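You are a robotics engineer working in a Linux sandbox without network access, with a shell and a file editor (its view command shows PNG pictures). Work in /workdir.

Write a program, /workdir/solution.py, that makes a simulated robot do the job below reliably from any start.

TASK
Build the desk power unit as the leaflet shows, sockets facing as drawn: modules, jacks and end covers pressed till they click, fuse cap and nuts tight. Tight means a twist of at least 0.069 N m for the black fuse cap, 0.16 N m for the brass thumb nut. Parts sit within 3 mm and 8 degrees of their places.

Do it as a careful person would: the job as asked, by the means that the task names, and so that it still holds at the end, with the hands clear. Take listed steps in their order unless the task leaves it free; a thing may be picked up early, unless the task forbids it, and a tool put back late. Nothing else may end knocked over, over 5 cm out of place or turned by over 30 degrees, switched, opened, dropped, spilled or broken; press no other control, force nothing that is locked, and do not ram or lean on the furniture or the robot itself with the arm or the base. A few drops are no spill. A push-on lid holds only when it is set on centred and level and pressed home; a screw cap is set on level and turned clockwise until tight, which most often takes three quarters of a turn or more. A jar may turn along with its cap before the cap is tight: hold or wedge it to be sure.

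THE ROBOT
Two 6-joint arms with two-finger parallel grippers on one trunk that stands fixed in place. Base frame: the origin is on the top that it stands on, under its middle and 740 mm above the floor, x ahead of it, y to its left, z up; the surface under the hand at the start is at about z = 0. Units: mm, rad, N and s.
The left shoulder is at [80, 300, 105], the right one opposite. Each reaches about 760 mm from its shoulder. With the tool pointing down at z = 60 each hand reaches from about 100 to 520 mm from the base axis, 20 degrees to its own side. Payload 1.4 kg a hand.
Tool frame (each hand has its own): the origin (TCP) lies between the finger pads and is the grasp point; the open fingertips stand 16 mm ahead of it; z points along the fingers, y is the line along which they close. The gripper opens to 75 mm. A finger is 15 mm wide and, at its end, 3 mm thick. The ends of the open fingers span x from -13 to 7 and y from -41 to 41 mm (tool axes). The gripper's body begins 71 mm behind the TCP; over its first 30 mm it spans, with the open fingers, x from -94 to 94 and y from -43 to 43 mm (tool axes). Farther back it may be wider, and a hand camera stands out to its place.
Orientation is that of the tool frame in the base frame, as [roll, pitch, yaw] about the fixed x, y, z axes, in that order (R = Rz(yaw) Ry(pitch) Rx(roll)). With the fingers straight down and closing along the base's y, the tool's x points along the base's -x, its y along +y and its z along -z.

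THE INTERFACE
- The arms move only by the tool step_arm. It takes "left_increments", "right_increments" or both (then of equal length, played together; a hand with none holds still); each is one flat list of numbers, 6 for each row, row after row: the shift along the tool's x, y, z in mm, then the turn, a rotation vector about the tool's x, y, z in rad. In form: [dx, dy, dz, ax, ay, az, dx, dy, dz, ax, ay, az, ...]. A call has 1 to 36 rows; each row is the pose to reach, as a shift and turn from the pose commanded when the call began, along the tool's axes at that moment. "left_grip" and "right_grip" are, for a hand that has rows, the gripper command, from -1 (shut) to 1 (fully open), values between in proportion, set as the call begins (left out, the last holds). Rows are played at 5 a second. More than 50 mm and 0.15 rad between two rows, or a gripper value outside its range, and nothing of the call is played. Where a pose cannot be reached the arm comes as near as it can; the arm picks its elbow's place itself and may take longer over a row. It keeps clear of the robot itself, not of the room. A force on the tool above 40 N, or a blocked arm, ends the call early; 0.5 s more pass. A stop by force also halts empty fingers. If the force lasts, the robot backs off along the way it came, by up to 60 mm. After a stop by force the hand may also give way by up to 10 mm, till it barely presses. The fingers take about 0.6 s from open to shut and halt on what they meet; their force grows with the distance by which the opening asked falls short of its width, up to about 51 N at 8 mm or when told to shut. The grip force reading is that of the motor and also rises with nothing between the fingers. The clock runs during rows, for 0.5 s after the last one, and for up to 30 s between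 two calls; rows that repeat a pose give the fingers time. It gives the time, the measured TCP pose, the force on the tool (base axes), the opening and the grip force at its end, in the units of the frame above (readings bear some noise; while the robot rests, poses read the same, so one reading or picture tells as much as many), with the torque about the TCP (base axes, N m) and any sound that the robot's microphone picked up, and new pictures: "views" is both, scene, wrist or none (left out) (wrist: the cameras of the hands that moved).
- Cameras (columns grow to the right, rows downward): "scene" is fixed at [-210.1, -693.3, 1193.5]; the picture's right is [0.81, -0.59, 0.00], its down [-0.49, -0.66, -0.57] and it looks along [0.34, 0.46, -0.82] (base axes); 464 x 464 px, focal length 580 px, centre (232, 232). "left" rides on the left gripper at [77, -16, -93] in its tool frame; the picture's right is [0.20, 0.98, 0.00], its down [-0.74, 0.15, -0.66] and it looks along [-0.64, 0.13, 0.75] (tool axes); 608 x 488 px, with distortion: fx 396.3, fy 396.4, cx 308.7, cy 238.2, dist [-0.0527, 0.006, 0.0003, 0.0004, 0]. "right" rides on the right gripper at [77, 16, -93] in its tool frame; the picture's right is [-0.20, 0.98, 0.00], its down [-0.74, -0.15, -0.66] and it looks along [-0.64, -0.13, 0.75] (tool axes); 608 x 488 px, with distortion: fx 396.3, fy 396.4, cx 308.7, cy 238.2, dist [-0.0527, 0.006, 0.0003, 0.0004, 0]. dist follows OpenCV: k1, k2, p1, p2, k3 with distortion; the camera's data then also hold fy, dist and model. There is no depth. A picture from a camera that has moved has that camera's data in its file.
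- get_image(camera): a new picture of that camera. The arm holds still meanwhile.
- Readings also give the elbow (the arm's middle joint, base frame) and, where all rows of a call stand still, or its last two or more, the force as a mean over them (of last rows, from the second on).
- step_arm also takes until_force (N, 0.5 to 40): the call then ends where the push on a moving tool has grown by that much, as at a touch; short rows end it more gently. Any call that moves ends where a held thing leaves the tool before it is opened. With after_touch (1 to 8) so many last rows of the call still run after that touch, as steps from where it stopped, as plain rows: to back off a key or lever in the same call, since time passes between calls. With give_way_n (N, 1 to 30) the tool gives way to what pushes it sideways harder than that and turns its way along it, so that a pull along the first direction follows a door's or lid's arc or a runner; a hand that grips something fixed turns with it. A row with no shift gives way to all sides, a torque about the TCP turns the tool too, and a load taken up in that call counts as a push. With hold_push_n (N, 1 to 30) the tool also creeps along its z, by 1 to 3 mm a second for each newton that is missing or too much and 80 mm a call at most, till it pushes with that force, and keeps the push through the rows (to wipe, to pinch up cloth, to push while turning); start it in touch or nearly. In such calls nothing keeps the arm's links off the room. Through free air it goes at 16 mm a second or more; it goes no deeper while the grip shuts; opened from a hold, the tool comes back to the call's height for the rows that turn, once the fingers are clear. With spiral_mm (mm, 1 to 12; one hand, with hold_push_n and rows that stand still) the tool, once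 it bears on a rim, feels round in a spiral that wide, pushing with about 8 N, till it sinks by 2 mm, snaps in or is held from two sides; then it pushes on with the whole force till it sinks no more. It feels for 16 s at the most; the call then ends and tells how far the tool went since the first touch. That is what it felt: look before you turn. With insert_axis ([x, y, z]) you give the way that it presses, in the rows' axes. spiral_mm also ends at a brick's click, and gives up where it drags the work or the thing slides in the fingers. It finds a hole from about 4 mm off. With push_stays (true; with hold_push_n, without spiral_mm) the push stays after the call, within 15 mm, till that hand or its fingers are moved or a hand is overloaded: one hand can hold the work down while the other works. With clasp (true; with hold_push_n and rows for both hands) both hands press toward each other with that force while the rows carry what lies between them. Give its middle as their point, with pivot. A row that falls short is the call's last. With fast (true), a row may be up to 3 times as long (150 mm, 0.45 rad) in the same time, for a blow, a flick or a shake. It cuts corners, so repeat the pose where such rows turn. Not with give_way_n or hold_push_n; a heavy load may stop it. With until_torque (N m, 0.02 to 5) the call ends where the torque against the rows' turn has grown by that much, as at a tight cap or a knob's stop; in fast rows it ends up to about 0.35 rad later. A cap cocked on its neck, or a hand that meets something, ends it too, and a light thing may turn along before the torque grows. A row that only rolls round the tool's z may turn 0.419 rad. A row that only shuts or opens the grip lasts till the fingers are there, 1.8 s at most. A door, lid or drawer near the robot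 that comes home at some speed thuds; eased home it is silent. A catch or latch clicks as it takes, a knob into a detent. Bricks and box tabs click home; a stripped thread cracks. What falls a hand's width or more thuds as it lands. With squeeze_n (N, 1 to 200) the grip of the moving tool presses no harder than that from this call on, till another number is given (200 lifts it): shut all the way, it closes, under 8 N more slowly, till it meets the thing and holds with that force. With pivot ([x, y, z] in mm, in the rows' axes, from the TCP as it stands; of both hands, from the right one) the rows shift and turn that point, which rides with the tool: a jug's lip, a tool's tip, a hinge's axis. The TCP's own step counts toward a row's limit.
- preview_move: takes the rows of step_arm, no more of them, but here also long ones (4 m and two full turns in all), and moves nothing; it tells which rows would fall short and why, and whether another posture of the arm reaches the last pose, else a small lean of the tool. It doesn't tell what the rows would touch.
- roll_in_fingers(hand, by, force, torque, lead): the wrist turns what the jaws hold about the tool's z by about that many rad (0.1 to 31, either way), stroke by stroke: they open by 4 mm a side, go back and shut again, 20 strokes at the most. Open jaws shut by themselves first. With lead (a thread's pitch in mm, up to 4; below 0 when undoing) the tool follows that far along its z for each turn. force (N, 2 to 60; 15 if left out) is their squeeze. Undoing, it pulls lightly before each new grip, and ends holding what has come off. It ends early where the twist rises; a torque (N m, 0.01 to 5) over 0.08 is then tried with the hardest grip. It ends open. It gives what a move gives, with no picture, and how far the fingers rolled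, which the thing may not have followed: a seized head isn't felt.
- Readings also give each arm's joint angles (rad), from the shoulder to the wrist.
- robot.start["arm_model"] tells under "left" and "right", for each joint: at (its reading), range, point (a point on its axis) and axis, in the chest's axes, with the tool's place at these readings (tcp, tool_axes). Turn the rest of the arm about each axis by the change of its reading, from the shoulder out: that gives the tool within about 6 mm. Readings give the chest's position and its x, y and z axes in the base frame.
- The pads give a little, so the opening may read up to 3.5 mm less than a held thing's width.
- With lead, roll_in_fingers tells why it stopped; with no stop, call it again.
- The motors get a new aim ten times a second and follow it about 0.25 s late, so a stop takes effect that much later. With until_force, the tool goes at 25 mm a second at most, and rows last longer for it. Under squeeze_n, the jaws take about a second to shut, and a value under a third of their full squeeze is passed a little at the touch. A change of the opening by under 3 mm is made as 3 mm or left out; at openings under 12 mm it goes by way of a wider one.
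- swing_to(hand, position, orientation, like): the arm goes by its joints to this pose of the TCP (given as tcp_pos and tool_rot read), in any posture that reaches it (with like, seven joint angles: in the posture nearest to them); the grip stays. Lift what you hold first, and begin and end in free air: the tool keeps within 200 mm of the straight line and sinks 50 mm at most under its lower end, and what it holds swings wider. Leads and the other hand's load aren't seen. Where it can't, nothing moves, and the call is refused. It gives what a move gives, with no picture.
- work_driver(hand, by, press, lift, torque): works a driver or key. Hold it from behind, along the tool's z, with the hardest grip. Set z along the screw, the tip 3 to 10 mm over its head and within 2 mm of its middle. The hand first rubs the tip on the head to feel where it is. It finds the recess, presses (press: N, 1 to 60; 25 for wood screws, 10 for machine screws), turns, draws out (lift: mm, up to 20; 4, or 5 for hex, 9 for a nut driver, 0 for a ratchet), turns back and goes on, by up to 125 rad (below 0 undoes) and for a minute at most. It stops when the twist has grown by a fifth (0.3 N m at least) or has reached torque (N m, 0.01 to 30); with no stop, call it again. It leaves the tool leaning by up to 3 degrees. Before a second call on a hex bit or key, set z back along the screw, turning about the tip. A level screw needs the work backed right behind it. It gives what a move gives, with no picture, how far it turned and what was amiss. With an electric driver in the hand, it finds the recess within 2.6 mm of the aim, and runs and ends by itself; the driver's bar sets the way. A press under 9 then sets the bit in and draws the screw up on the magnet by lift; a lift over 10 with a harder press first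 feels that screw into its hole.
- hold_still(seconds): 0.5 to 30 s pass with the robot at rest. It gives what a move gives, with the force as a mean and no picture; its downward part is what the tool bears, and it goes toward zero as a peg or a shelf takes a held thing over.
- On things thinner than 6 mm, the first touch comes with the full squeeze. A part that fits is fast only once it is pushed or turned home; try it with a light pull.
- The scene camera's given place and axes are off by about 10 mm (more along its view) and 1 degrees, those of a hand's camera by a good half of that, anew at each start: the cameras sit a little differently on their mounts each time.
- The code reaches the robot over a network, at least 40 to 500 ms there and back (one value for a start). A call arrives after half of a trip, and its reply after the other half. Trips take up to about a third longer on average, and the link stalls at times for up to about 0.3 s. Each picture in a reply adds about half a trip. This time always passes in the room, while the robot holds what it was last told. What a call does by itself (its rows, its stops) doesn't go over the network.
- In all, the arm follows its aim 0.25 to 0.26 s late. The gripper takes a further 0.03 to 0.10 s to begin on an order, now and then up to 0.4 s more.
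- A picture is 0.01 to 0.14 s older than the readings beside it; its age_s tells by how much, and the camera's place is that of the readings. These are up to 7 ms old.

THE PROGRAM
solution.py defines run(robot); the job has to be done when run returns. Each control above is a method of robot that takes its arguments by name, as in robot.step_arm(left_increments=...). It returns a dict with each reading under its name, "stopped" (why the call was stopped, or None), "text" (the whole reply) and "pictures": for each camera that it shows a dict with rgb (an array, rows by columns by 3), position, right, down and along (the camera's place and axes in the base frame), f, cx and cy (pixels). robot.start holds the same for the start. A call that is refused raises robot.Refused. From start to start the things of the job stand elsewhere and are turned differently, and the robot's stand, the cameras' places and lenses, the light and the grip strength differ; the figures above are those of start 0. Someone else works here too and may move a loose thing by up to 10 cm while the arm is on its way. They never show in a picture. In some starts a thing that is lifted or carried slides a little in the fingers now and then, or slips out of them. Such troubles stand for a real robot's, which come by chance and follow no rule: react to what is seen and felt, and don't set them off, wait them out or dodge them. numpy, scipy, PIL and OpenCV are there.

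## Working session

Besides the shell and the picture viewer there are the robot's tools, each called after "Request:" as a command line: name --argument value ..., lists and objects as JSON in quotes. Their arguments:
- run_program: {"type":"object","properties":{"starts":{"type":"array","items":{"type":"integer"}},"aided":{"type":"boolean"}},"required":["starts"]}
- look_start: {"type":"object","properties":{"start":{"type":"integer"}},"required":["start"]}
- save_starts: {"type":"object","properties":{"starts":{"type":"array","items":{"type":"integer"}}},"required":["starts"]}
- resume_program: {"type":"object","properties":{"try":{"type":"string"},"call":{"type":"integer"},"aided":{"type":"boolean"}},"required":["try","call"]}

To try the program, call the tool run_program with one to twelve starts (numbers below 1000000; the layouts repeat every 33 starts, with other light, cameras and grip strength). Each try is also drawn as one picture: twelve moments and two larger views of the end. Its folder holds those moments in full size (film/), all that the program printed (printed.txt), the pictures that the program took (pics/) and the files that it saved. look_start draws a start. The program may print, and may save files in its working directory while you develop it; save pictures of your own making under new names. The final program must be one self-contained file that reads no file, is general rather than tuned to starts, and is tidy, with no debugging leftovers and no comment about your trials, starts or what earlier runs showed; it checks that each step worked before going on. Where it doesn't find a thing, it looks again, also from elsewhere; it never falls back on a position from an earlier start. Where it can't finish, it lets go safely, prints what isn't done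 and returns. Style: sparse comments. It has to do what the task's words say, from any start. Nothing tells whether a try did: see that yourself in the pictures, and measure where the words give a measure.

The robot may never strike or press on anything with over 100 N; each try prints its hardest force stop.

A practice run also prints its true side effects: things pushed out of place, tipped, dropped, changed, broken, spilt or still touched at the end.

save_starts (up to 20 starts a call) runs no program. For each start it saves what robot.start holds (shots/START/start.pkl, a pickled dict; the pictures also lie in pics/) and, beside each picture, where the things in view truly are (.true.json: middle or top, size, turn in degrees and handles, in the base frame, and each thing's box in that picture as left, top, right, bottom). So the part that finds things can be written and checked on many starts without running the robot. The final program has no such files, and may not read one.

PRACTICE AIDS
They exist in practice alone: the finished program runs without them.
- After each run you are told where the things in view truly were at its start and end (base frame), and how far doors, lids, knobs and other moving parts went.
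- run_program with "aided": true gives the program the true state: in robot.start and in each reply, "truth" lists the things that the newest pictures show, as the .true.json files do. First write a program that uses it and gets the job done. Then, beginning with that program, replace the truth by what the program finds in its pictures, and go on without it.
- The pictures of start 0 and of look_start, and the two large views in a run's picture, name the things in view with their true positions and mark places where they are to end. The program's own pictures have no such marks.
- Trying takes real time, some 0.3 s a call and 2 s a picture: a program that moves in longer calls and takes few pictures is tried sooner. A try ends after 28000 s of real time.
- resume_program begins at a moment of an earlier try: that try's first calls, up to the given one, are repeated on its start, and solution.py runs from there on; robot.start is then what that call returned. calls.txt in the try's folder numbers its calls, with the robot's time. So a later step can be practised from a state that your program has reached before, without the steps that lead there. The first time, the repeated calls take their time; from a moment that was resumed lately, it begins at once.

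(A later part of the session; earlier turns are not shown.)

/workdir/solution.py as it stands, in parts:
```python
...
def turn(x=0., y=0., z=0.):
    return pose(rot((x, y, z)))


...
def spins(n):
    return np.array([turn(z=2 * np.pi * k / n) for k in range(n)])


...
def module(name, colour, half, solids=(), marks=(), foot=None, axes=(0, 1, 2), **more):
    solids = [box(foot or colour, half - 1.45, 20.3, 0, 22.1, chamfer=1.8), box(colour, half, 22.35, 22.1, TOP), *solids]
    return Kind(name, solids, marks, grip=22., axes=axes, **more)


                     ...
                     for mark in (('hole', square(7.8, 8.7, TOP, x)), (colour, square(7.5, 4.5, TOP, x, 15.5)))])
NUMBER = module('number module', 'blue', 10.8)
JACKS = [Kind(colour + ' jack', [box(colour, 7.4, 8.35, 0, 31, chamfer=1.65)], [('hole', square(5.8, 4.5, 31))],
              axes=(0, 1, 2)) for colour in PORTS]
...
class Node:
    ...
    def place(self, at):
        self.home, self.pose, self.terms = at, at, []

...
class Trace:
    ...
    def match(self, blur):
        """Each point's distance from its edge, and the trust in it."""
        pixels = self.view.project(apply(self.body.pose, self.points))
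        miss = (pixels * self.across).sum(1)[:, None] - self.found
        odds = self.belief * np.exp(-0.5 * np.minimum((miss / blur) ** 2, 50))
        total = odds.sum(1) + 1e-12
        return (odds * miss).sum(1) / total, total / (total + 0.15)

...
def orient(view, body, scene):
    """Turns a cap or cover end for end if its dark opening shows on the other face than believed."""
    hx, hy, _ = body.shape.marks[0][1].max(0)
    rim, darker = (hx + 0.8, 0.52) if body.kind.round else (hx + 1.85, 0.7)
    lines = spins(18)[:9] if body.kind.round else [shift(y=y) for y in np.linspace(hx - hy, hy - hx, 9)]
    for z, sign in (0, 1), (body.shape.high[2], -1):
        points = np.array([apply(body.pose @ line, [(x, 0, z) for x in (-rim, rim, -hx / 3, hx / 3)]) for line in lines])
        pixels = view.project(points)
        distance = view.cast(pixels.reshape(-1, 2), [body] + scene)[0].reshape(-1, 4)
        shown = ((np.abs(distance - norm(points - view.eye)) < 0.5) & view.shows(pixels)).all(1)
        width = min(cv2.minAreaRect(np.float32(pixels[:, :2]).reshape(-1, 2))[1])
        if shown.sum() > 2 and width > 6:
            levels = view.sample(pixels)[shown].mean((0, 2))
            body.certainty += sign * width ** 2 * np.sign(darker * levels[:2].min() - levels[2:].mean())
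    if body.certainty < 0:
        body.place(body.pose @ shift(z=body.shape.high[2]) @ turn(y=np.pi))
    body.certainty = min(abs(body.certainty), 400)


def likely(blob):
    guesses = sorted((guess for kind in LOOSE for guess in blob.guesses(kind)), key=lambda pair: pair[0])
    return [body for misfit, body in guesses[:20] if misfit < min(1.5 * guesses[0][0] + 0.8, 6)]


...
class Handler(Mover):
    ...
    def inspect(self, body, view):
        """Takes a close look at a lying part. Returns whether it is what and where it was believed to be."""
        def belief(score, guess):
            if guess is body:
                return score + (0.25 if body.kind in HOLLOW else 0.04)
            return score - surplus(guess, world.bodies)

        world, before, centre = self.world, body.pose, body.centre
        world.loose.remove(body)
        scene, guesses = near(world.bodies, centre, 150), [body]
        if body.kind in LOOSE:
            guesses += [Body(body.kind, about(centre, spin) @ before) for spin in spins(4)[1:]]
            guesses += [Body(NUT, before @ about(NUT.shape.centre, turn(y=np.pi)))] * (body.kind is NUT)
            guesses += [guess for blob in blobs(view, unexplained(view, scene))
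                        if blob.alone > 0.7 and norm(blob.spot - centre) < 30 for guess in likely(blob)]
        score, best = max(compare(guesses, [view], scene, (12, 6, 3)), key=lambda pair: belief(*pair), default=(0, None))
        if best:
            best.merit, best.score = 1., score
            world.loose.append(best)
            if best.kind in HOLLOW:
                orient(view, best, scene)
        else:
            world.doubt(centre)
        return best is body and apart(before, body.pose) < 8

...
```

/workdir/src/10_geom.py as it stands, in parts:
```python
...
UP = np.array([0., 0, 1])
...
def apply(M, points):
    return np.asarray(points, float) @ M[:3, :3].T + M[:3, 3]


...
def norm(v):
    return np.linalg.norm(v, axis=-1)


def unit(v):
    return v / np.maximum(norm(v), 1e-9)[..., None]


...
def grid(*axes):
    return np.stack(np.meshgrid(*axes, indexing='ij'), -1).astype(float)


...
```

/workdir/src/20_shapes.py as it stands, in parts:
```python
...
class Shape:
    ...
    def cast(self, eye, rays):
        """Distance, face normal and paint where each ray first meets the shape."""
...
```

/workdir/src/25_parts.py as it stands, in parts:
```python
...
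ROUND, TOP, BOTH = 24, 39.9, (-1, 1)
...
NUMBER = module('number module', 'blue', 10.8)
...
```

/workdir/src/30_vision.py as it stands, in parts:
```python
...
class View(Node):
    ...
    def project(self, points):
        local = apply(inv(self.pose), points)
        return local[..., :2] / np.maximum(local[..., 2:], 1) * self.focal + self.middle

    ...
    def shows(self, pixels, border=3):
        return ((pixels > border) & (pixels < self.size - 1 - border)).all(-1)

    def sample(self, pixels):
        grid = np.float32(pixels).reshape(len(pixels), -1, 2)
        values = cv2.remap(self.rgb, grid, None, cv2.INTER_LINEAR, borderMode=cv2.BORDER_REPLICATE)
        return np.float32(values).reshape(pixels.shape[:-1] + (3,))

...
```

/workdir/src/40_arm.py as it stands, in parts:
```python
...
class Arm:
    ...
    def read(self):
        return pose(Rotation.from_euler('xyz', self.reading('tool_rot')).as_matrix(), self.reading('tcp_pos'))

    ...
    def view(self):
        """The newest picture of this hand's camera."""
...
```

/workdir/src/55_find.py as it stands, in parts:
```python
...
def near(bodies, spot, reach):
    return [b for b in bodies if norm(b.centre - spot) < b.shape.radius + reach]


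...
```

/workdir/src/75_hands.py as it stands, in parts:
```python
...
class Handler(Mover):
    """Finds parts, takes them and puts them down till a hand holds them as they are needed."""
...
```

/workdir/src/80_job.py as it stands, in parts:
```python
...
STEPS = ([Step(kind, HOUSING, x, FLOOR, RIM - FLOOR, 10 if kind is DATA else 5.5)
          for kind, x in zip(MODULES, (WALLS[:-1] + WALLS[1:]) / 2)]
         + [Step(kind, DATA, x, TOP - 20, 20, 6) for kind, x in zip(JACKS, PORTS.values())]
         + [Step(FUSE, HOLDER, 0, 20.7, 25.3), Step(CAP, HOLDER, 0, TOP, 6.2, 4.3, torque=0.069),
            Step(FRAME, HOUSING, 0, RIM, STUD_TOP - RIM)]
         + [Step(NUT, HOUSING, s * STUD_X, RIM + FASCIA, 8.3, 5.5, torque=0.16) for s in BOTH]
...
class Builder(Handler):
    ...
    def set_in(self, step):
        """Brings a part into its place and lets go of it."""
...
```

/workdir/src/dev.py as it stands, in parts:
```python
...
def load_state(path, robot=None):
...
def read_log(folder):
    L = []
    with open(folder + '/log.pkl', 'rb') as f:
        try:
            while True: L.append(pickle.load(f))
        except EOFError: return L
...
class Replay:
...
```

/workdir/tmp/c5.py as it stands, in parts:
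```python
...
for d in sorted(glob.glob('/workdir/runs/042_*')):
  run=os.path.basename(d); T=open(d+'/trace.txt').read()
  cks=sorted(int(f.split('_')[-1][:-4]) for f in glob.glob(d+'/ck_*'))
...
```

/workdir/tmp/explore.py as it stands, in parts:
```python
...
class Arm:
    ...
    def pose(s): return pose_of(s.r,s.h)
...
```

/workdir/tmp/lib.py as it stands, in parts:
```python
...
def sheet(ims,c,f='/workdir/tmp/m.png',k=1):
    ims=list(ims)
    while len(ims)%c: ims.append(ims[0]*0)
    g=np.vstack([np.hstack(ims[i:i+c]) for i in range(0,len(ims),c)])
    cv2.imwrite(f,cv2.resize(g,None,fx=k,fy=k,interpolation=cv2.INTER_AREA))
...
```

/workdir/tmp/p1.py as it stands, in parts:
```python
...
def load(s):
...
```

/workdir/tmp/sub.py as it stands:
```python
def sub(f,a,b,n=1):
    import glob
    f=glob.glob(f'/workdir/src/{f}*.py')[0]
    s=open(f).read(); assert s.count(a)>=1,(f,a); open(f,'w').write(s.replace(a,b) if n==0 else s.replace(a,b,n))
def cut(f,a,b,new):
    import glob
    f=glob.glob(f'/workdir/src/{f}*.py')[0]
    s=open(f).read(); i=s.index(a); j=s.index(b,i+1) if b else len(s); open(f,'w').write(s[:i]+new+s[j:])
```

```bash
cd /workdir && cat tmp/lib.py | cut -c1-200 && cat src/dev.py | cut -c1-170 && ls runs/042_start330 | tr '\n' ' ' && grep -n "def sample" -A12 src/30_vision.py && grep -n "class Body" -A16 src/30_vision.py && grep -n "def shows" -A8 src/30_vision.py && grep -n "def cast" -A22 src/30_vision.py
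```

```text
import os
os.environ['OMP_NUM_THREADS']=os.environ['OPENBLAS_NUM_THREADS']='1'
import pickle,glob,json,time,sys
for f in sorted(glob.glob('/workdir/src/[0-9]*.py'))+['/workdir/src/dev.py']: exec(compile(open(f).read(),f,'exec'))
def pose_of(r,h): return pose(Rotation.from_euler('xyz',r[h+'_tool_rot']).as_matrix(),r[h+'_tcp_pos'])
def sheet(ims,c,f='/workdir/tmp/m.png',k=1):
    ims=list(ims)
    while len(ims)%c: ims.append(ims[0]*0)
    g=np.vstack([np.hstack(ims[i:i+c]) for i in range(0,len(ims),c)])
    cv2.imwrite(f,cv2.resize(g,None,fx=k,fy=k,interpolation=cv2.INTER_AREA))
LC=np.uint8([(0,0,0),(110,140,110),(80,100,80),(50,50,50),(140,140,140),(255,255,255),(0,0,255),(0,128,255),(0,255,255),(0,255,0),(255,0,0),(255,0,200)])
def plan_view(w,text=''):
    im=np.zeros(CELLS+(3,),np.uint8);im[w.inside>0]=(70,90,70);im[(w.votes>.3)]+=np.uint8((40,50,40));im[(w.votes<-.3)&(w.inside<0)]=(0,0,70)
    for b in [w.stand]+w.bodies:
        for s,p in zip(b.shape.solids,b.shape.paints[b.shape.starts]): fill(im,cells(apply(b.pose,s)),tuple(PALETTE[p][::-1]*1.25))
    im=im[::-1,::-1][50:-50,40:-40].copy();cv2.putText(im,text,(4,26),0,1,(0,255,255),2)
    return im
def at_call(run,ck,n):
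    """state of a checkpoint with the reply of call n"""
    b=load_state(f'/workdir/runs/{run}/ck_{ck}.pkl'); b.rig.robot=Replay('/workdir/runs/'+run,n); b.rig.reply=b.rig.robot.start
    for a in b.rig.arms: a.slack=np.zeros(6); a.command=a.read
    return b


# ================= development harness
import pickle, time, os, sys, traceback, glob, resource
cv2.setNumThreads(1)
np.set_printoptions(precision=2, suppress=True, linewidth=200)
_G = globals()
def _named():
    d = {}
    for n, v in list(_G.items()):
        if isinstance(v, type) and v.__module__ == Kind.__module__: d['c' + n] = v
    ks = LOOSE + [HOUSING, FRAME, STAND, FUSE]
    for k in ks: d['k' + k.name] = k; d['s' + k.name] = k.shape
    for s in BOTH: d[f'kf{s}'] = FINGERS[s]; d[f'sf{s}'] = FINGERS[s].shape
    for i, s in enumerate([PALM, HAND] + LINKS): d[f'sx{i}'] = s
    d["cc"] = Builder
    return d
def save_state(obj, path):
    ids = {id(v): n for n, v in _named().items()}
    class P(pickle.Pickler):
        def persistent_id(self, o): return 'robot' if isinstance(o, (Tap, Replay)) else ids.get(id(o))
    import gzip
    with gzip.open(path, 'wb', 1) as f: P(f).dump(obj)
def load_state(path, robot=None):
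    d = _named(); d['robot'] = robot
    class U(pickle.Unpickler):
        def persistent_load(self, n): return d[n]
    import gzip
    b = U(gzip.open(path, 'rb')).load()
    b.__class__ = Builder
    for o, d in [(b, dict(origin=None, used=[], block_tries=3, width=0, lost=False, needed_fit=.6)), (b.rig, dict(clicks=0)), (b.world, dict(unit_fit=1))] + [(a, dict(bum
        for k, v in d.items(): o.__dict__.setdefault(k, v)
    if not hasattr(b.world, 'far'): b.world.chart([])
    return b
def pack(r):
    r = dict(r); r['pictures'] = {k: dict(p, rgb=cv2.imencode('.png', np.uint8(p['rgb']))[1]) for k, p in r.get('pictures', {}).items()}
    return r
def unpack(r):
    r = dict(r); r['pictures'] = {k: dict(p, rgb=cv2.imdecode(p['rgb'], 1)) for k, p in r['pictures'].items()}
    return r
def read_log(folder):
    L = []
    with open(folder + '/log.pkl', 'rb') as f:
        try:
            while True: L.append(pickle.load(f))
        except EOFError: return L
USUAL = ('time_s', 'left_', 'right_', 'left joints', 'right joints', 'chest ', 'picture', 'stops so far', 'truth', 'hardest press')
class Tap:
    def __init__(s, robot, n=0):
        s.robot, s.start, s.n, s.Refused = robot, robot.start, n, robot.Refused
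        s.f = open('log.pkl', 'wb'); pickle.dump((n, 'start', {}, pack(s.start)), s.f)
    def __getattr__(s, name):
        def call(**kw):
            try: r = getattr(s.robot, name)(**kw)
            except s.Refused as e:
                print('REFUSED', name, e); raise
            s.n += 1; pickle.dump((s.n, name, kw, pack(r)), s.f); s.f.flush()
            odd = [l for l in r['text'].split('\n') if not l.startswith(USUAL) and l.strip()]
            if odd: print(f'   [{s.n}]', ' | '.join(odd)[:400])
            return r
        return call
class Replay:
    class Refused(Exception): pass
    class End(BaseException): pass
    def __init__(s, folder, n=None, last=1e9):
        s.L = {e[0]: e for e in read_log(folder)}; s.n = min(s.L) if n is None else n; s.start = unpack(s.L[s.n][3]); s.last = last
    def __getattr__(s, name):
        def call(**kw):
            s.n += 1
            if s.n not in s.L or s.n > s.last: raise s.End()
            return unpack(s.L[s.n][3])
        return call
def draw(view, traces, k=1, text=''):
    im = (255 * np.clip(view.rgb[..., ::-1] / 230, 0, 1) ** .7).astype(np.uint8)
    im = cv2.resize(im, None, fx=k, fy=k, interpolation=cv2.INTER_CUBIC)
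    for t in traces:
        px = view.project(apply(t.body.pose, t.points)); tr = t.match(.9)[1] if hasattr(t, 'found') else np.ones(len(px))
        for p, w in zip(px, tr): cv2.circle(im, tuple(int(v) for v in ((p + .5) * k - .5) * 16), 14, (0, 255, 0) if w > .5 else (0, 0, 255), -1, cv2.LINE_AA, 4)
    im = im[::-1, ::-1].copy(); cv2.putText(im, text, (4, 16), 0, .5, (0, 255, 255), 1)
    return im
def tw(M): return to_twist(M) * [1, 1, 1, 57.3, 57.3, 57.3]
def checkpoint(b, tag=''):
    if isinstance(b.rig.robot, Tap):
        save_state(b, f'ck_{b.rig.robot.n}.pkl')
    print(f'== checkpoint {b.rig.robot.n} {tag} t={b.rig.reply["time_s"]} cpu={time.process_time():.0f} mem={resource.getrusage(0).ru_maxrss // 1024}')
def resume(robot):
    """the state saved at the moment that robot.start shows"""
    best = None
    for f in sorted(glob.glob(open('/workdir/tmp/resume.txt').read().strip())):
        b = load_state(f); r = b.rig.reply
        d = sum(np.abs(np.array(r[k]) - robot.start[k]).sum() for k in ('left_tcp_pos', 'right_tcp_pos', 'time_s'))
        if best is None or d < best[0]: best = d, f, b
    d, f, b = best
    print('resume', f, round(d, 1))
    b.rig.robot = Tap(robot, int(f.split('_')[-1][:-4])); b.rig.reply = robot.start
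    for a in b.rig.arms:
        if not hasattr(a, 'command'): a.command = a.read
    return b
def _wrap(cls, name, after):
    f = getattr(cls, name)
    def g(self, *a, **k):
        pre = after(self, *a, **k); next(pre)
        r = f(self, *a, **k)
        try: pre.send(r)
        except StopIteration: pass
        return r
    setattr(cls, name, g)
def _n(arm): return arm.rig.robot.n
def snap(view, bodies, tag):
    if not isinstance(view.arm.rig.robot, Tap) and not os.environ.get('SNAP'): return
    hand = view.hand; view.hand = [h for h in hand if not any(h[0] is b.shape for b in bodies)]
    T = [t for t in (Trace(view, b, bodies) for b in in_sight(view, bodies, 400)) if len(t.edge) > 3]
    for t in T: t.search(3)
    view.hand = hand
    cv2.imwrite(os.environ.get('SNAP', '') + f'v{_n(view.arm):03d}.jpg', draw(view, T, text=f'{_n(view.arm)} {tag}'), [1, 88])
def _look(self, arm):
    yield_ = yield
    print(f'  {_n(arm)} look {arm.side[0]} slack', (arm.slack * [1, 1, 1, 57, 57, 57]).round(1), f'unit {self.world.unit_fit:.2f}', tw(self.world.built[0].pose)[[0, 1, 5]
    snap(yield_, self.world.bodies + [arm.held] * bool(arm.held), 'look')
def _load(self, arm, view):
    h = arm.hold; yield
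    c = shift(*arm.held.shape.centre); d = tw(arm.hold @ inv(h)); d[:3] = (arm.hold @ c - h @ c)[:3, 3]
    print(f'  {_n(arm)} load gap {arm.gap - self.width:.1f} sup {arm.held.score:.2f} moved', d)
    if sys._getframe(2).f_code.co_name != 'look': snap(view, self.world.bodies + [arm.held], 'load')
def _glide(self, arm, *tools, **k):
    yield
    r = self.rig.reply
    print(f'  {_n(arm)} glide', arm.tool[:3, 3].round(1), 'miss', (arm.tool - tools[-1])[:3, 3].round(1), tw(arm.tool @ inv(tools[-1]))[3:].round(1), 'F', r[arm.side + '_
def _wait(self, arm, *a, **k):
    t = arm.tool; yield
    r = self.rig.reply
    print(f'  {_n(arm)} wait', a, k, 'moved', (arm.tool - t)[:3, 3].round(1), 'gap', arm.gap, r[arm.side + '_gripper_force'], 'F', r[arm.side + '_wrist_force'])
def _inspect(self, body, view):
    p = body.pose; r = yield
    print(f'  {_n(view.arm)} inspect {body.kind.name}', r, tw(inv(p) @ body.pose), self.world.loose[-1].kind.name, round(self.world.loose[-1].score, 2))
def _solve(self, choose):
    self.cost, _, self.chain = yield
def _drag(self, body):
    print(' DRAG', body.kind.name, body.centre.round()); yield
def _first(self, *a):
    r = yield; t = self.body.pose @ r[1]
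    print(f' take {self.body.kind.name} at', self.body.centre.round(), f'up {self.body.pose[2, 2]:.1f} {r[0].side} tilt {np.arcsin(t[2, 0]) / DEG:.0f} w {r[2]:.0f} cost {
def _put(self, arm, tipped, place):
    print(' put', place[:3, 3].round(), f'up {place[2, 2]:.1f} tipped {apart(tipped, place, 573) / 10:.0f} tilt {np.arcsin((tipped @ inv(arm.hold))[2, 0]) / DEG:.0f}'); y
def _height(self, arm, step):
    body = self.world.built[-1]; r = yield
    print(f'  {_n(arm)} HEIGHT {body.kind.name}', np.round(r, 1), 'sup', round(body.score, 2), 'slack', (arm.slack * [1, 1, 1, 57, 57, 57]).round(1), f'unit {self.world.u
    v = self.picture(arm); snap(v, self.world.bodies, 'height')
def _sight(self, arm, step):
    r = yield; d = inv(self.seat(step)) @ arm.tool @ arm.hold
    print(f'  {_n(arm)} sight', d[:3, 3].round(1), 'tilt', (d[:2, 2] / DEG).round(1))
def _twist(self, arm, tools, torque):
    q = arm.joints[5]; r = yield
    print(f'  {_n(arm)} twist arc {4 * len(tools)} tq {torque:.2f} turned {(arm.joints[5] - q) / DEG:.0f}', r, 'M', arm.reading('moment'), 'F', arm.reading('wrist_force')
def _revise(self, views):
    old = list(self.loose); yield
    ch = [f'{s}{b.kind.name}{b.centre.round()}' for s, A, B in (('-', old, self.loose), ('+', self.loose, old)) for b in A if b not in B]
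    if ch: print(f'  {_n(views[-1].arm)} REVISE', *ch)
def _travel(self, arm, tool, *a, **k):
    yield
    print(f'  {_n(arm)} travel {arm.side[0]}', arm.tool[:3, 3].round(), 'miss', (arm.tool - tool)[:3, 3].round(1))
def summary(b):
    w = b.world
    print('short', [(k.name, w.short_of(k)) for k in LOOSE + [FRAME, HOUSING] if w.short_of(k)])
def go(b, last=20):
    """the job from where the state stands"""
    try:
        for i in range(max(len(b.world.built) - 1, 0), last):
            print(f'#### STEP {i} {STEPS[i].kind.name}')
            b.install(STEPS[i]); checkpoint(b, f'step {i}')
            if os.path.exists('/workdir/tmp/stop'): break
    except Failed as e:
        print('GIVING UP', e)
    finally:
        b.withdraw()
        print('END built', len(b.world.built) - 1, f't={b.rig.reply["time_s"]}')
if not os.environ.get('QUIET'):
    for _c, _nn, _f in ((Handler, 'look', _look), (Handler, 'see_load', _load), (Handler, 'glide', _glide), (Mover, 'wait', _wait), (Handler, 'inspect', _inspect),
                    (Route, 'first_grasp', _first), (Route, 'solve', _solve), (Handler, 'drag', _drag), (Builder, 'sight', _sight), (Builder, 'twist', _twist), (World, 'r
    del _c
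class Log:
    def __enter__(s): s.out = sys.stdout; sys.stdout = open('trace.txt', 'w', buffering=1)
    def __exit__(s, *e):
        if e[0]: traceback.print_exc(file=sys.stdout); print(repr(e[1]), file=s.out)
        sys.stdout = s.out; return True
calls.txt ck_115.pkl ck_138.pkl ck_159.pkl ck_178.pkl ck_218.pkl ck_238.pkl ck_282.pkl ck_310.pkl ck_337.pkl ck_34.pkl ck_386.pkl ck_415.pkl ck_444.pkl ck_495.pkl ck_516.pkl ck_638.pkl ck_65.pkl ck_711.pkl ck_752.pkl ck_795.pkl ck_92.pkl film film.png log.pkl pics printed.txt solution.py trace.txt v036.jpg v042.jpg v043.jpg v047.jpg v050.jpg v051.jpg v052.jpg v059.jpg v062.jpg v065.jpg v066.jpg v070.jpg v071.jpg v075.jpg v078.jpg v079.jpg v080.jpg v086.jpg v089.jpg v092.jpg v093.jpg v098.jpg v099.jpg v100.jpg v101.jpg v102.jpg v109.jpg v112.jpg v115.jpg v116.jpg v122.jpg v123.jpg v124.jpg v125.jpg v132.jpg v135.jpg v138.jpg v139.jpg v144.jpg v145.jpg v146.jpg v147.jpg v153.jpg v156.jpg v159.jpg v160.jpg v164.jpg v165.jpg v166.jpg v167.jpg v168.jpg v172.jpg v175.jpg v178.jpg v179.jpg v182.jpg v183.jpg v187.jpg v192.jpg v193.jpg v197.jpg v201.jpg v202.jpg v203.jpg v204.jpg v205.jpg v212.jpg v215.jpg v218.jpg v220.jpg v224.jpg v225.jpg v226.jpg v227.jpg v228.jpg v232.jpg v235.jpg v238.jpg v242.jpg v248.jpg v249.jpg v253.jpg v259.jpg v260.jpg v264.jpg v267.jpg v268.jpg v269.jpg v276.jpg v279.jpg v282.jpg v283.jpg v287.jpg v288.jpg v292.jpg v296.jpg v297.jpg v298.jpg v303.jpg v306.jpg v307.jpg v310.jpg v311.jpg v315.jpg v316.jpg v320.jpg v323.jpg v324.jpg v325.jpg v331.jpg v334.jpg v337.jpg v338.jpg v343.jpg v344.jpg v348.jpg v352.jpg v353.jpg v357.jpg v363.jpg v364.jpg v368.jpg v372.jpg v373.jpg v374.jpg v379.jpg v382.jpg v383.jpg v386.jpg v387.jpg v390.jpg v391.jpg v395.jpg v400.jpg v401.jpg v402.jpg v403.jpg v409.jpg v412.jpg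 v415.jpg v416.jpg v421.jpg v422.jpg v427.jpg v431.jpg v432.jpg v433.jpg v434.jpg v441.jpg v444.jpg v446.jpg v450.jpg v451.jpg v456.jpg v459.jpg v460.jpg v461.jpg v467.jpg v470.jpg v472.jpg v473.jpg v478.jpg v483.jpg v489.jpg v497.jpg v500.jpg v501.jpg v502.jpg v506.jpg v507.jpg v508.jpg v509.jpg v513.jpg v516.jpg v517.jpg v523.jpg v524.jpg v529.jpg v532.jpg v533.jpg v534.jpg v535.jpg v541.jpg v543.jpg v545.jpg v546.jpg v551.jpg v556.jpg v561.jpg v566.jpg v571.jpg v576.jpg v581.jpg v586.jpg v591.jpg v596.jpg v601.jpg v606.jpg v611.jpg v616.jpg v621.jpg v626.jpg v632.jpg v640.jpg v646.jpg v647.jpg v648.jpg v654.jpg v656.jpg v658.jpg v659.jpg v664.jpg v669.jpg v674.jpg v679.jpg v684.jpg v689.jpg v694.jpg v699.jpg v705.jpg v713.jpg v718.jpg v719.jpg v723.jpg v727.jpg v728.jpg v732.jpg v735.jpg v736.jpg v737.jpg v738.jpg v739.jpg v746.jpg v749.jpg v752.jpg v753.jpg v757.jpg v758.jpg v762.jpg v768.jpg v769.jpg v774.jpg v780.jpg v781.jpg v782.jpg v789.jpg v792.jpg v795.jpg 83:    def sample(self, pixels):
84-        grid = np.float32(pixels).reshape(len(pixels), -1, 2)
85-        values = cv2.remap(self.rgb, grid, None, cv2.INTER_LINEAR, borderMode=cv2.BORDER_REPLICATE)
86-        return np.float32(values).reshape(pixels.shape[:-1] + (3,))
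87-
88-    def label_at(self, pixels, labels=None):
89-        column, row = np.moveaxis(np.clip(np.rint(pixels), 0, self.size - 1).astype(int), -1, 0)
90-        return (self.labels if labels is None else labels)[row, column]
91-
92-    def cover(self, things, margin):
93-        """The pixels behind these pairs of shape and pose."""
94-        mask = np.zeros(self.rgb.shape[:2], np.uint8)
95-        for shape, at in things:
31:class Body(Node):
32-    def __init__(self, kind, at):
33-        super().__init__(at)
34-        self.kind, self.shape = kind, kind.shape
35-        self.merit = self.score = self.certainty = 0.
36-
37-    @property
38-    def centre(self):
39-        return apply(self.pose, self.shape.centre)
40-
41-    def loosen(self, spread, axes=None):
42-        """Frees the body about its centre, along the base's axes or the given ones."""
43-        self.place(self.pose)
44-        spread = np.array(spread, float)
45-        self.free((adjoint(inv(self.pose) @ pose(axes, self.centre)) * spread)[:, spread > 0])
46-
47-
80:    def shows(self, pixels, border=3):
81-        return ((pixels > border) & (pixels < self.size - 1 - border)).all(-1)
82-
83-    def sample(self, pixels):
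84-        grid = np.float32(pixels).reshape(len(pixels), -1, 2)
85-        values = cv2.remap(self.rgb, grid, None, cv2.INTER_LINEAR, borderMode=cv2.BORDER_REPLICATE)
86-        return np.float32(values).reshape(pixels.shape[:-1] + (3,))
87-
88-    def label_at(self, pixels, labels=None):
106:    def cast(self, pixels, bodies):
107-        """What each pixel should show: distance, normal, paint and the index of the body (-1: the top)."""
108-        rays, eye = self.rays(pixels), self.eye
109-        distance = (eye[2] + 4) / np.maximum(-rays[:, 2], 1e-3)
110-        normal, paint, owner = np.tile(UP, (len(rays), 1)), np.zeros(len(rays), int), np.full(len(rays), -1)
111-        things = [(b.shape, b.pose) for b in bodies] + [(shape, self.pose @ at) for shape, at in self.hand]
112-        for index, (shape, at) in enumerate(things):
113-            towards = apply(at, shape.centre) - eye
114-            close = np.flatnonzero(towards @ towards - (rays @ towards) ** 2 < shape.radius ** 2)
115-            if len(close):
116-                d, n, p = shape.cast(apply(inv(at), eye), rays[close] @ at[:3, :3])
117-                first = d < distance[close]
118-                close = close[first]
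119-                distance[close], normal[close], paint[close] = d[first], n[first] @ at[:3, :3].T, p[first]
120-                owner[close] = index
121-        return distance, normal, paint, owner
122-
123-
124-class Trace:
125-    """Points on the edges of a body that a view should show, and the edges found across them."""
126-
127-    def __init__(self, view, body, scene, spacing=5., most=500):
128-        self.view, self.body = view, body
```

```bash
cd /workdir && cat > tmp/n1.py <<'EOF'
import os;os.environ['QUIET']='1'
from lib import *
import re,io
data=[]
orig=Handler.inspect
def insp(self,body,view):
    r=orig(self,body,view)
    b=self.world.loose[-1]
    if b.kind is NUMBER:
        pts=apply(b.pose,grid(np.arange(-11,11.1,.25),np.arange(-22.5,22.6,.25),[TOP]).reshape(-1,3))
        px=view.project(pts);d=view.cast(px,[b]+near(self.world.bodies,b.centre,150))[0]
        shown=(np.abs(d-norm(pts-view.eye))<.5)&view.shows(px)
        data.append((run,self.rig.robot.n,view.sample(px).reshape(89,181,3),shown.reshape(89,181),float(b.pose[:3,2]@unit(view.eye-apply(b.pose,TOP*UP))),b.pose[2,2]))
    return r
Handler.inspect=insp
for d in sorted(glob.glob('/workdir/runs/042*')):
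    run=d.split('start')[1]
    ck={int(s):int(n) for n,s in re.findall(r'== checkpoint (\d+) step (\d+)',open(d+'/trace.txt').read())}
    b=load_state(f'{d}/ck_{ck[7]}.pkl');b.rig.robot=Replay(d,ck[7],ck[8]);b.rig.reply=b.rig.robot.start
    try: b.set_in(STEPS[8])
    except (Replay.End,Failed) as e: print(run,repr(e))
pickle.dump(data,open('n1.pkl','wb'))
ims=[]
for run,n,im,sh,c,up in data:
    im=np.uint8(np.clip(im[...,::-1]*1.3,0,255));im[~sh]//=3;im=np.pad(im,((16,2),(2,2),(0,0)))
    cv2.putText(im,f'{run}:{n} c{c:.2f} up{up:.0f}',(2,12),0,.4,(0,255,255),1);ims.append(im)
sheet(ims,6)
EOF
cd tmp && time python3 n1.py
```

```text
330 Failed('no hand can bring the number module to its place')
333 Failed('the right hand fell short')
334 Failed('the right hand fell short')
347 Failed('the right hand fell short')
348 Failed('the right hand fell short')
real	1m22.180s
user	1m19.306s
sys	0m1.825s
```

View /workdir/tmp/m.png

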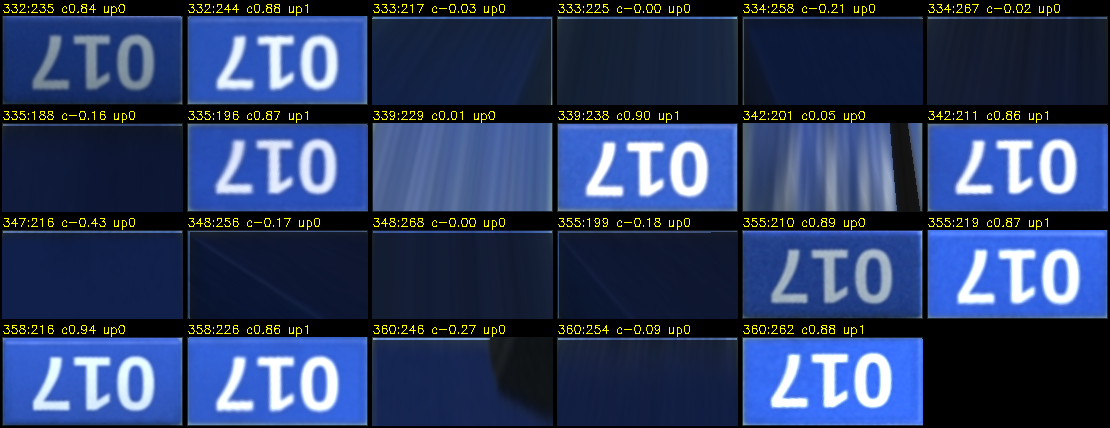

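```bash
cd /workdir/tmp && cat > e46.py <<'EOF'
from sub import *
sub('25','NUMBER = module(\'number module\', \'blue\', 10.8)\n','NUMBER = module(\'number module\', \'blue\', 10.8, turns=1)\nFIRST_DIGIT = grid(np.arange(-7.5, 8, 0.5), np.arange(-14.5, -4.9, 0.5), [TOP]).reshape(-1, 3)\n')
sub('30','''        return distance, normal, paint, owner

''','''        return distance, normal, paint, owner

    def sees(self, points, bodies):
        """Which of these points on the bodies' faces are in plain view."""
        pixels = self.project(points)
        distance = self.cast(pixels.reshape(-1, 2), bodies)[0].reshape(points.shape[:-1])
        return (np.abs(distance - norm(points - self.eye)) < 0.5) & self.shows(pixels)

''')
sub('55','''        pixels = view.project(points)
        distance = view.cast(pixels.reshape(-1, 2), [body] + scene)[0].reshape(-1, 4)
        shown = ((np.abs(distance - norm(points - view.eye)) < 0.5) & view.shows(pixels)).all(1)
''','''        pixels, shown = view.project(points), view.sees(points, [body] + scene).all(1)
''')
sub('55','''def likely(blob):''','''def read_number(view, body, scene):
    """Turns the number module end for end if its leading nought, the fuller digit, shows at the other end than believed."""
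    points = np.array([apply(twin, FIRST_DIGIT) for twin in body.pose @ spins(2)])
    if unit(view.eye - points[0, 0]) @ body.pose[:3, 2] > 0.4 and view.sees(points, [body] + scene).all():
        first, last = view.sample(view.project(points))[..., 0].mean(1)
        body.place(body.pose @ turn(z=np.pi * (last > first)))
        body.certainty = 1.


def likely(blob):''')
sub('75','''                orient(view, best, scene)
        else:''','''                orient(view, best, scene)
            if best.kind is NUMBER and not best.certainty:
                read_number(view, best, scene)
        else:''')
EOF
python3 e46.py && python3 - <<'EOF'
import pickle,numpy as np
for run,n,im,sh,c,up in pickle.load(open('n1.pkl','rb')):
    if c>.4:
        out=[]
        for d in(-6,0,6):
            r=np.roll(im[...,0],d,1);a=r[14:76:2,32:71:2].mean();b=r[::-1,::-1][14:76:2,32:71:2].mean();out.append(round(float(b/a),2))
        print(run,n,out,end='; ')
EOF
echo; cat > sl.py <<'EOF'
import os;os.environ['QUIET']='1'
from lib import *
import re
for d in sorted(glob.glob('/workdir/runs/0[234]*')):
    if not os.path.exists(d+'/trace.txt') or 'def forced' in open(d+'/solution.py').read(): continue
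    T=open(d+'/trace.txt').read().split('\n');step=''
    for i,l in enumerate(T):
        if l.startswith('#### STEP'): step=l[10:]
        m=re.match(r'\s*\[(\d+)\].*row (\d+) \((\w+) hand\): the held thing left',l)
        if m:
            n=int(m[1]);L={e[0]:e for e in read_log(d)};r=L[n][3];p=L[n-1][3];h=m[3]
            took=max(k for k in L if k<n and 'squeeze_n' in L[k][2])
            print(d[-12:],step,n,'row',m[2],'of',len(L[n][2][h+'_increments'])//6,'since grip',n-took,round(r['time_s']-L[took][3]['time_s'],1),np.round(p[h+'_tcp_pos']),np.round(r[h+'_tcp_pos']))
EOF
python3 sl.py
```

```text
332 235 [1.37, 1.29, 1.16]; 332 244 [1.32, 1.28, 1.16]; 335 196 [1.3, 1.3, 1.19]; 339 238 [1.3, 1.27, 1.14]; 342 211 [1.31, 1.31, 1.19]; 355 210 [1.31, 1.3, 1.17]; 355 219 [1.3, 1.22, 1.1]; 358 216 [1.27, 1.21, 1.1]; 358 226 [1.36, 1.31, 1.17]; 360 262 [1.33, 1.32, 1.21]; Traceback (most recent call last):
  File "/workdir/tmp/sl.py", line 11, in <module>
    n=int(m[1]);L={e[0]:e for e in read_log(d)};r=L[n][3];p=L[n-1][3];h=m[3]
                                   ~~~~~~~~^^^
  File "/workdir/src/dev.py", line 43, in read_log
    with open(folder + '/log.pkl', 'rb') as f:
         ~~~~^^^^^^^^^^^^^^^^^^^^^^^^^^^
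FileNotFoundError: [Errno 2] No such file or directory: '/workdir/runs/023_start11/log.pkl'
```

```bash
cd /workdir/tmp && sed -i "s#not os.path.exists(d+'/trace.txt') or#not os.path.exists(d+'/trace.txt') or not os.path.exists(d+'/log.pkl') or#" sl.py && python3 sl.py; head -12 ../src/x11.py | cut -c1-160
```

```text
033_start289 17 thumb nut 736 row 4 of 22 since grip 2 4.1 [359. 419.  61.] [331. 426.  98.]
042_start334 6 charger module 185 row 5 of 27 since grip 2 5.4 [199. 499.  71.] [198. 490. 120.]
042_start334 18 end cover 720 row 27 of 28 since grip 2 9.5 [207. 495.  64.] [207. 500.  74.]
042_start334 18 end cover 736 row 6 of 6 since grip 1 2.3 [207. 492.  33.] [208. 492.  77.]
042_start339 15 fascia frame 453 row 6 of 6 since grip 1 2.3 [297.  77.  20.] [298.  76.  64.]
042_start339 17 thumb nut 702 row 5 of 36 since grip 2 4.4 [ 232. -250.   64.] [ 238. -236.  116.]
042_start347 7 data module 182 row 6 of 6 since grip 1 2.0 [ 515. -350.   32.] [ 516. -350.   76.]
042_start347 12 purple jack 422 row 10 of 16 since grip 2 4.9 [ 376. -300.   74.] [ 332. -171.  117.]
042_start358 11 orange jack 325 row 16 of 16 since grip 2 6.6 [ 186. -273.   61.] [ 261. -460.   59.]


_travel0, _dropped, _rng = Mover.travel, set(), np.random.default_rng(5)
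def _clumsy(self, arm, tool, *a, **k):
    key = len(self.world.built)
    if arm.held and key not in _dropped and _rng.random() < 0.7:
        way = self.way(arm, inverse(arm.side, arm.aim(tool))[0])
        spots = (arm.tools(way) @ arm.hold @ np.r_[arm.held.shape.centre, 1])[:, :3] * (1, 1, 0)
        ok = np.flatnonzero(self.world.openness(spots, arm.held) > 12)
        if arm.held.kind is FRAME: ok = [1, 2]
        if len(ok):
            _dropped.add(key)
```

```bash
cd /workdir && cat src/35_colour.py && sed -n 130,260p src/30_vision.py
```

```text
# ---------------------------------------------------------------- colours

HIDDEN, BARE, SHADE, DARK, DULL, LIGHT = range(6)
HUES = dict(red=15, orange=39, yellow=80, green=180, blue=250, purple=320)
CHROMA = np.array([[-0.5, 1, -0.5], [1, 0, -1]], np.float32)


def misfits():
    """How badly each paint goes with each label of a pixel."""
    names = ['hidden', 'top', 'shade', 'dark', 'dull', 'light', *HUES]
    cost = np.array([[float(name not in (paint, 'hidden')) for name in names] for paint in PAINTS])
    for paints, row in (('finger black', (0, 0.35, 0.7)), ('hole', (0, 0.6, 0.9)), ('white', (0.8, 0.25, 0)),
                        ('grey', (0.3, 0, 0.3)), ('metal', (0.2, 0, 0)), ('slate', (0, 0, 0.5))):
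        cost[[PAINTS.index(paint) for paint in paints.split()], DARK:LIGHT + 1] = row
    for paints, row in ('orange wood', (0, 0.4)), ('yellow brass', (0.4, 0)):
        cost[[PAINTS.index(paint) for paint in paints.split()], LIGHT + 2:LIGHT + 4] = row
    cost[[PAINTS.index(paint) for paint in 'top black hole slate grey metal'.split()], SHADE] = 0
    return cost


MISFIT = misfits()


def chroma(rgb):
    return cv2.transform(cv2.log(cv2.GaussianBlur(np.float32(rgb), (0, 0), 0.9) + 8), CHROMA)


def spread_from(values, mask, width):
    """A smooth field through the values under the mask."""
    small = cv2.resize(np.float32(np.dstack([values * mask, mask])), None, fx=1 / 8, fy=1 / 8,
                       interpolation=cv2.INTER_AREA)
    small = cv2.GaussianBlur(small, (0, 0), width / 8) + 0.01 * small.mean((0, 1))
    return cv2.resize(small[..., 0] / (small[..., 1] + 1e-9), mask.shape[::-1])


def top_tone(views):
    """The top's own greenness and warmth in one camera."""
    samples = np.vstack([chroma(view.rgb)[:300:6, ::6].reshape(-1, 2) for view in views])
    tone = np.array([np.quantile(samples[:, 0], 0.85), np.median(samples[:, 1])])
    for _ in range(5):
        tone = np.median(samples[np.abs(samples[:, 0] - tone[0]) < 0.03], 0)
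    return np.float32(tone)


def label(view, tone):
    """Sorts the pixels of a view by colour. Shadows keep the top's tone, and glare changes it only gradually."""
    green, warm = cv2.split(chroma(view.rgb) - tone)
    hidden = view.cover([(shape, view.pose @ at) for shape, at in view.hand], 4)
    hidden[:2] = hidden[-2:] = hidden[:, :2] = hidden[:, -2:] = True
    plain = (np.abs(warm) < 0.2) & (green < 0.12) & ~hidden
    bare = plain & (green > -0.04)
    value = np.float32(view.rgb[..., 1])
    level = spread_from(value, bare, 30)
    for _ in range(2):
        bare = plain & (green > np.minimum(spread_from(green, bare, 20), 0) * (value > 0.8 * level) - 0.04)
    rgb = np.float32(view.rgb) * np.exp(np.linalg.pinv(CHROMA) @ np.float32((0.09, -0.08) - tone))
    hue, saturation, peak = cv2.split(cv2.cvtColor(rgb, cv2.COLOR_RGB2HSV))
    labels = np.where(saturation * peak > 0.25 * peak + 5, LIGHT + 1 + np.digitize(hue, list(HUES.values())) % len(HUES),
                      DARK + (value > 0.55 * level) * 1 + (value > 1.1 * level))
    labels = np.where(cv2.medianBlur(np.uint8(bare), 3), BARE + (value < 0.75 * level) + (value < 0.47 * level), labels)
    labels[hidden] = HIDDEN
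    view.labels = np.uint8(labels)


class Blob:
    """A patch of one view that is not the bare top."""
    AROUND = spins(16)[:, :2, 0]

    def __init__(self, view, pixels, rim):
        self.view, self.middle = view, pixels.mean(0)
        self.alone = np.isin(rim, (BARE, SHADE)).mean()
        self.shares = np.bincount(view.label_at(pixels), minlength=MISFIT.shape[1]) / len(pixels)
        self.extent = (pixels @ self.AROUND.T).max(0)
        self.pixels = pixels[::len(pixels) // 60 + 1]
        ray = view.rays(self.middle)
        self.steep, self.range = -ray[2], norm(view.on_level(self.middle, 12) - view.eye)
        self.size = np.sqrt(len(pixels) * (ray @ view.pose[:3, 2]) ** 3) * self.range / view.focal[0]
        self.height = np.clip(self.size / 3.2, 7, 20)
        self.merit = self.alone ** 3 * np.sqrt(max(self.steep, 0)) / self.range

    @property
    def spot(self):
        return self.view.on_level(self.middle, self.height)

    def guesses(self, kind):
        """Poses in which a thing of this kind has about the blob's outline, each with its misfit in mm."""
        if self.shares @ MISFIT[np.unique(kind.shape.paints)].min(0) > 0.55:
            return []
        found, yaws = [], spins(48)
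        for rest in kind.rests:
            twins = len(kind.twins) if abs(rest[2, 2]) > 0.9 else 1
            spot = self.view.on_level(self.middle, apply(rest, kind.shape.centre)[2])
            poses = shift(*spot[:2]) @ yaws[:len(yaws) // twins] @ rest
            points = kind.shape.points @ poses[:, :3, :3].transpose(0, 2, 1) + poses[:, None, :3, 3]
            miss = self.extent - (self.view.project(points) @ self.AROUND.T).max(1)
            slope = self.AROUND @ (self.view.project(spot + np.eye(3)[:2]) - self.view.project(spot)).T
            step = miss @ np.linalg.pinv(slope).T
            misfit = np.sqrt(((miss - step @ slope.T) ** 2).mean(1)) * self.range / self.view.focal[0]
            for k in np.flatnonzero((misfit <= np.roll(misfit, 1)) & (misfit <= np.roll(misfit, -1))):
                found.append((misfit[k], Body(kind, shift(*step[k]) @ poses[k])))
        return found


def blobs(view, labels, by_colour=False, least=10):
    masks = [labels > SHADE]
    if by_colour:
        masks += [labels == DARK, (labels > SHADE) & (labels <= LIGHT)] + [labels == LIGHT + 1 + k for k in range(len(HUES))]
    found = []
    for mask in masks:
        _, numbers, boxes, _ = cv2.connectedComponentsWithStats(cv2.morphologyEx(np.uint8(mask), cv2.MORPH_OPEN, disc(1)))
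        for number, (x, y, w, h, area) in enumerate(boxes[1:], 1):
            if area > 0.6 * least ** 2:
                x0, y0 = max(x - 5, 0), max(y - 5, 0)
                window = np.s_[y0:y + h + 5, x0:x + w + 5]
                own = np.uint8(numbers[window] == number)
                rim = labels[window][cv2.dilate(own, disc(5)) > cv2.dilate(own, disc(3))]
                blob = Blob(view, np.argwhere(own)[:, ::-1] + (x0, y0), np.r_[rim, HIDDEN])
                if least < blob.size < 100 and blob.steep > 0.4 and blob.range < 750 and blob.alone > 0.25 and all(
                        np.abs(blob.extent - other.extent).max() > 2.5 for other in found):
                    found.append(blob)
    return found


class Trace:
    """Points on the edges of a body that a view should show, and the edges found across them."""

    def __init__(self, view, body, scene, spacing=5., most=500):
        self.view, self.body = view, body
        shape, eye = body.shape, view.eye
        front = shape.normals @ apply(inv(body.pose), eye) > shape.offsets
        one, other = front[shape.face_a], front[shape.face_b]
        edge = np.flatnonzero(np.where(shape.smooth, one != other, one | other))
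        a, b = apply(body.pose, shape.a[edge]), apply(body.pose, shape.b[edge])
        closest = a + (b - a) * np.clip(((eye - a) * (b - a)).sum(1) / norm(b - a) ** 2, 0, 1)[:, None]
        count = np.ceil(norm(b - a) / norm(closest - eye) * view.focal[0] / spacing - 0.3).astype(int)
        self.edge = np.repeat(edge, count)
        self.share = (np.arange(count.sum()) - np.repeat(np.cumsum(count) - count, count) + 0.5) / np.repeat(count, count)
        along = shape.b[self.edge] - shape.a[self.edge]
        self.points = shape.a[self.edge] + along * self.share[:, None]
        self.pixels = view.project(apply(body.pose, self.points))
        step = view.project(apply(body.pose, self.points + along / np.repeat(count, count)[:, None])) - self.pixels
        self.across = unit(step)[:, ::-1] * (1, -1)
        self.weight = np.minimum(norm(step) / 5, 1) / np.sqrt(1 + np.repeat(count, count) / 12)
        self.contrast = np.zeros((len(self.edge), 3))
        shown = np.flatnonzero(view.shows(self.pixels) & (self.weight > 0.08))
        self.keep(shown[::len(shown) // (2 * most) + 1])
        if len(self.edge):
            self.drop_hidden([body] + [b for b in scene if b is not body])

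    def keep(self, chosen):
        for name in ('edge', 'share', 'points', 'pixels', 'across', 'weight', 'contrast'):
            setattr(self, name, getattr(self, name)[chosen])

    def drop_hidden(self, scene):
        n = len(self.edge)
        sides = np.vstack([self.pixels + k * self.across for k in (0.5, -0.5, 0, 2.5, -2.5)])
        distance, normal, paint, owner = (v.reshape(5, n, *v.shape[1:]) for v in self.view.cast(sides, scene))
        depth = norm(apply(self.body.pose, self.points) - self.view.eye)
        own = (owner[:2] == 0).any(0) & (distance[2] > depth - 0.3)
        crease = 1 - (normal[0] * normal[1]).sum(1)
        step = np.abs(distance[0] - distance[1]) > 1.5 + depth / 150
        colours = PALETTE[paint[:2]]
        self.contrast = (colours[0] - colours[1]) @ OPPONENT.T / colours.mean((0, 2))[:, None]
        self.contrast[:, 0] -= np.clip(self.contrast[:, 0], -0.45, 0.45)
        self.contrast[norm(self.contrast) < 0.3] = 0
        plain = paint[0] == paint[1]
        self.weight = self.weight * np.where(plain, np.where((crease > 0.5) | step, 0.6, 0.25), 1)
        self.keep(own & (~plain | (crease > 0.1) | step) & (owner < len(scene)).all(0))

    def response(self, pixels, reach):
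        """Strength of the edge at each whole step across, up to `reach` pixels to both sides."""
        steps = np.arange(-reach - 1, reach + 2)[:, None, None] * self.across[:, None, None, :]
        taps = np.array([-1.6, 0, 1.6])[:, None] * (self.across[:, ::-1] * (1, -1))[:, None, None, :]
        profile = self.view.sample(pixels[:, None, None, :] + steps + taps).mean(2) @ OPPONENT.T
        slope = profile[:, 2:] - profile[:, :-2]
        signed = np.maximum((slope * unit(self.contrast)[:, None]).sum(2), 0)
        strength = np.where(self.contrast.any(1)[:, None], signed, norm(slope))
        return strength, ndimage.uniform_filter1d(profile[:, 1:-1, 0], 5, axis=1) + 40

    def search(self, reach):
        strength, level = self.response(self.pixels, reach + 1)
        before, here, after = strength[:, :-2], strength[:, 1:-1], strength[:, 2:]
        peaks = np.where((here >= before) & (here > after), here / level[:, 1:-1], 0)
        best = np.argsort(-peaks, 1)[:, :4]
        offset = np.arange(-reach, reach + 1) + (after - before) / np.maximum(4 * here - 2 * before - 2 * after, 1e-6)
        peaks = np.take_along_axis(peaks, best, 1)
        self.belief = peaks ** 2 / (peaks ** 2 + 0.05 ** 2) * (0.6 + 0.4 * np.minimum(peaks / 0.25, 1))
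        self.found = (self.pixels * self.across).sum(1)[:, None] + np.take_along_axis(offset, best, 1)

    def match(self, blur):
        """Each point's distance from its edge, and the trust in it."""
        pixels = self.view.project(apply(self.body.pose, self.points))
        miss = (pixels * self.across).sum(1)[:, None] - self.found
        odds = self.belief * np.exp(-0.5 * np.minimum((miss / blur) ** 2, 50))
        total = odds.sum(1) + 1e-12
        return (odds * miss).sum(1) / total, total / (total + 0.15)

    def equations(self, blur):
        """Normal equations for a small move of the body in the camera's frame."""
        miss, trust = self.match(blur)
        local = apply(inv(self.view.pose) @ self.body.pose, self.points)
        flat = self.across * self.view.focal / local[:, 2:]
        push = np.c_[flat, -(flat * local[:, :2]).sum(1) / local[:, 2]]
        J = np.c_[push, np.cross(local, push)]
        weighted = J.T * (trust * self.weight / blur ** 2)
        return weighted @ J, weighted @ miss

    def support(self):
        """The share of the edges that were found where they belong."""
        return float(self.match(0.9)[1] @ self.weight / (0.87 * self.weight.sum()))


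def refine(traces, blurs):
    """Moves the views and bodies of the traces till the edges agree."""
    nodes = list(dict.fromkeys(n for t in traces for n in (t.view, t.body)))
    unknowns = list(dict.fromkeys(u for n in nodes for u, _ in n.terms))
    if not unknowns:
        return
    ends = np.cumsum([len(u.value) for u in unknowns])
    slots = {u: np.arange(end - len(u.value), end) for u, end in zip(unknowns, ends)}
    for blur in blurs:
        H, g = np.eye(ends[-1]), np.concatenate([u.value for u in unknowns])
        for t in traces:
            if t.view.terms or t.body.terms:
                h, b = t.equations(blur)
                carry = adjoint(inv(t.view.pose) @ t.body.pose)
                J = np.hstack([-play for _, play in t.view.terms] + [carry @ play for _, play in t.body.terms])
                slot = np.concatenate([slots[u] for u, _ in t.view.terms + t.body.terms])
                np.add.at(H, np.ix_(slot, slot), J.T @ h @ J)
                np.add.at(g, slot, J.T @ b)
        step = -np.linalg.solve(H, g)
        for u in unknowns:
            u.value = u.value + step[slots[u]]
        for n in nodes:
            n.update()


def fit(pairs, scene, reaches=(8, 3)):
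    """Fits pairs of a view and a body, seeking edges ever nearer. Returns the last traces."""
    traces = []
    for reach in reaches:
        traces = [t for t in (Trace(view, body, scene) for view, body in pairs) if len(t.edge) > 5]
        for t in traces:
            t.search(reach)
        if traces:
            refine(traces, np.geomspace(reach / 2, max(reach / 7, 0.7), 6))
    return traces
```

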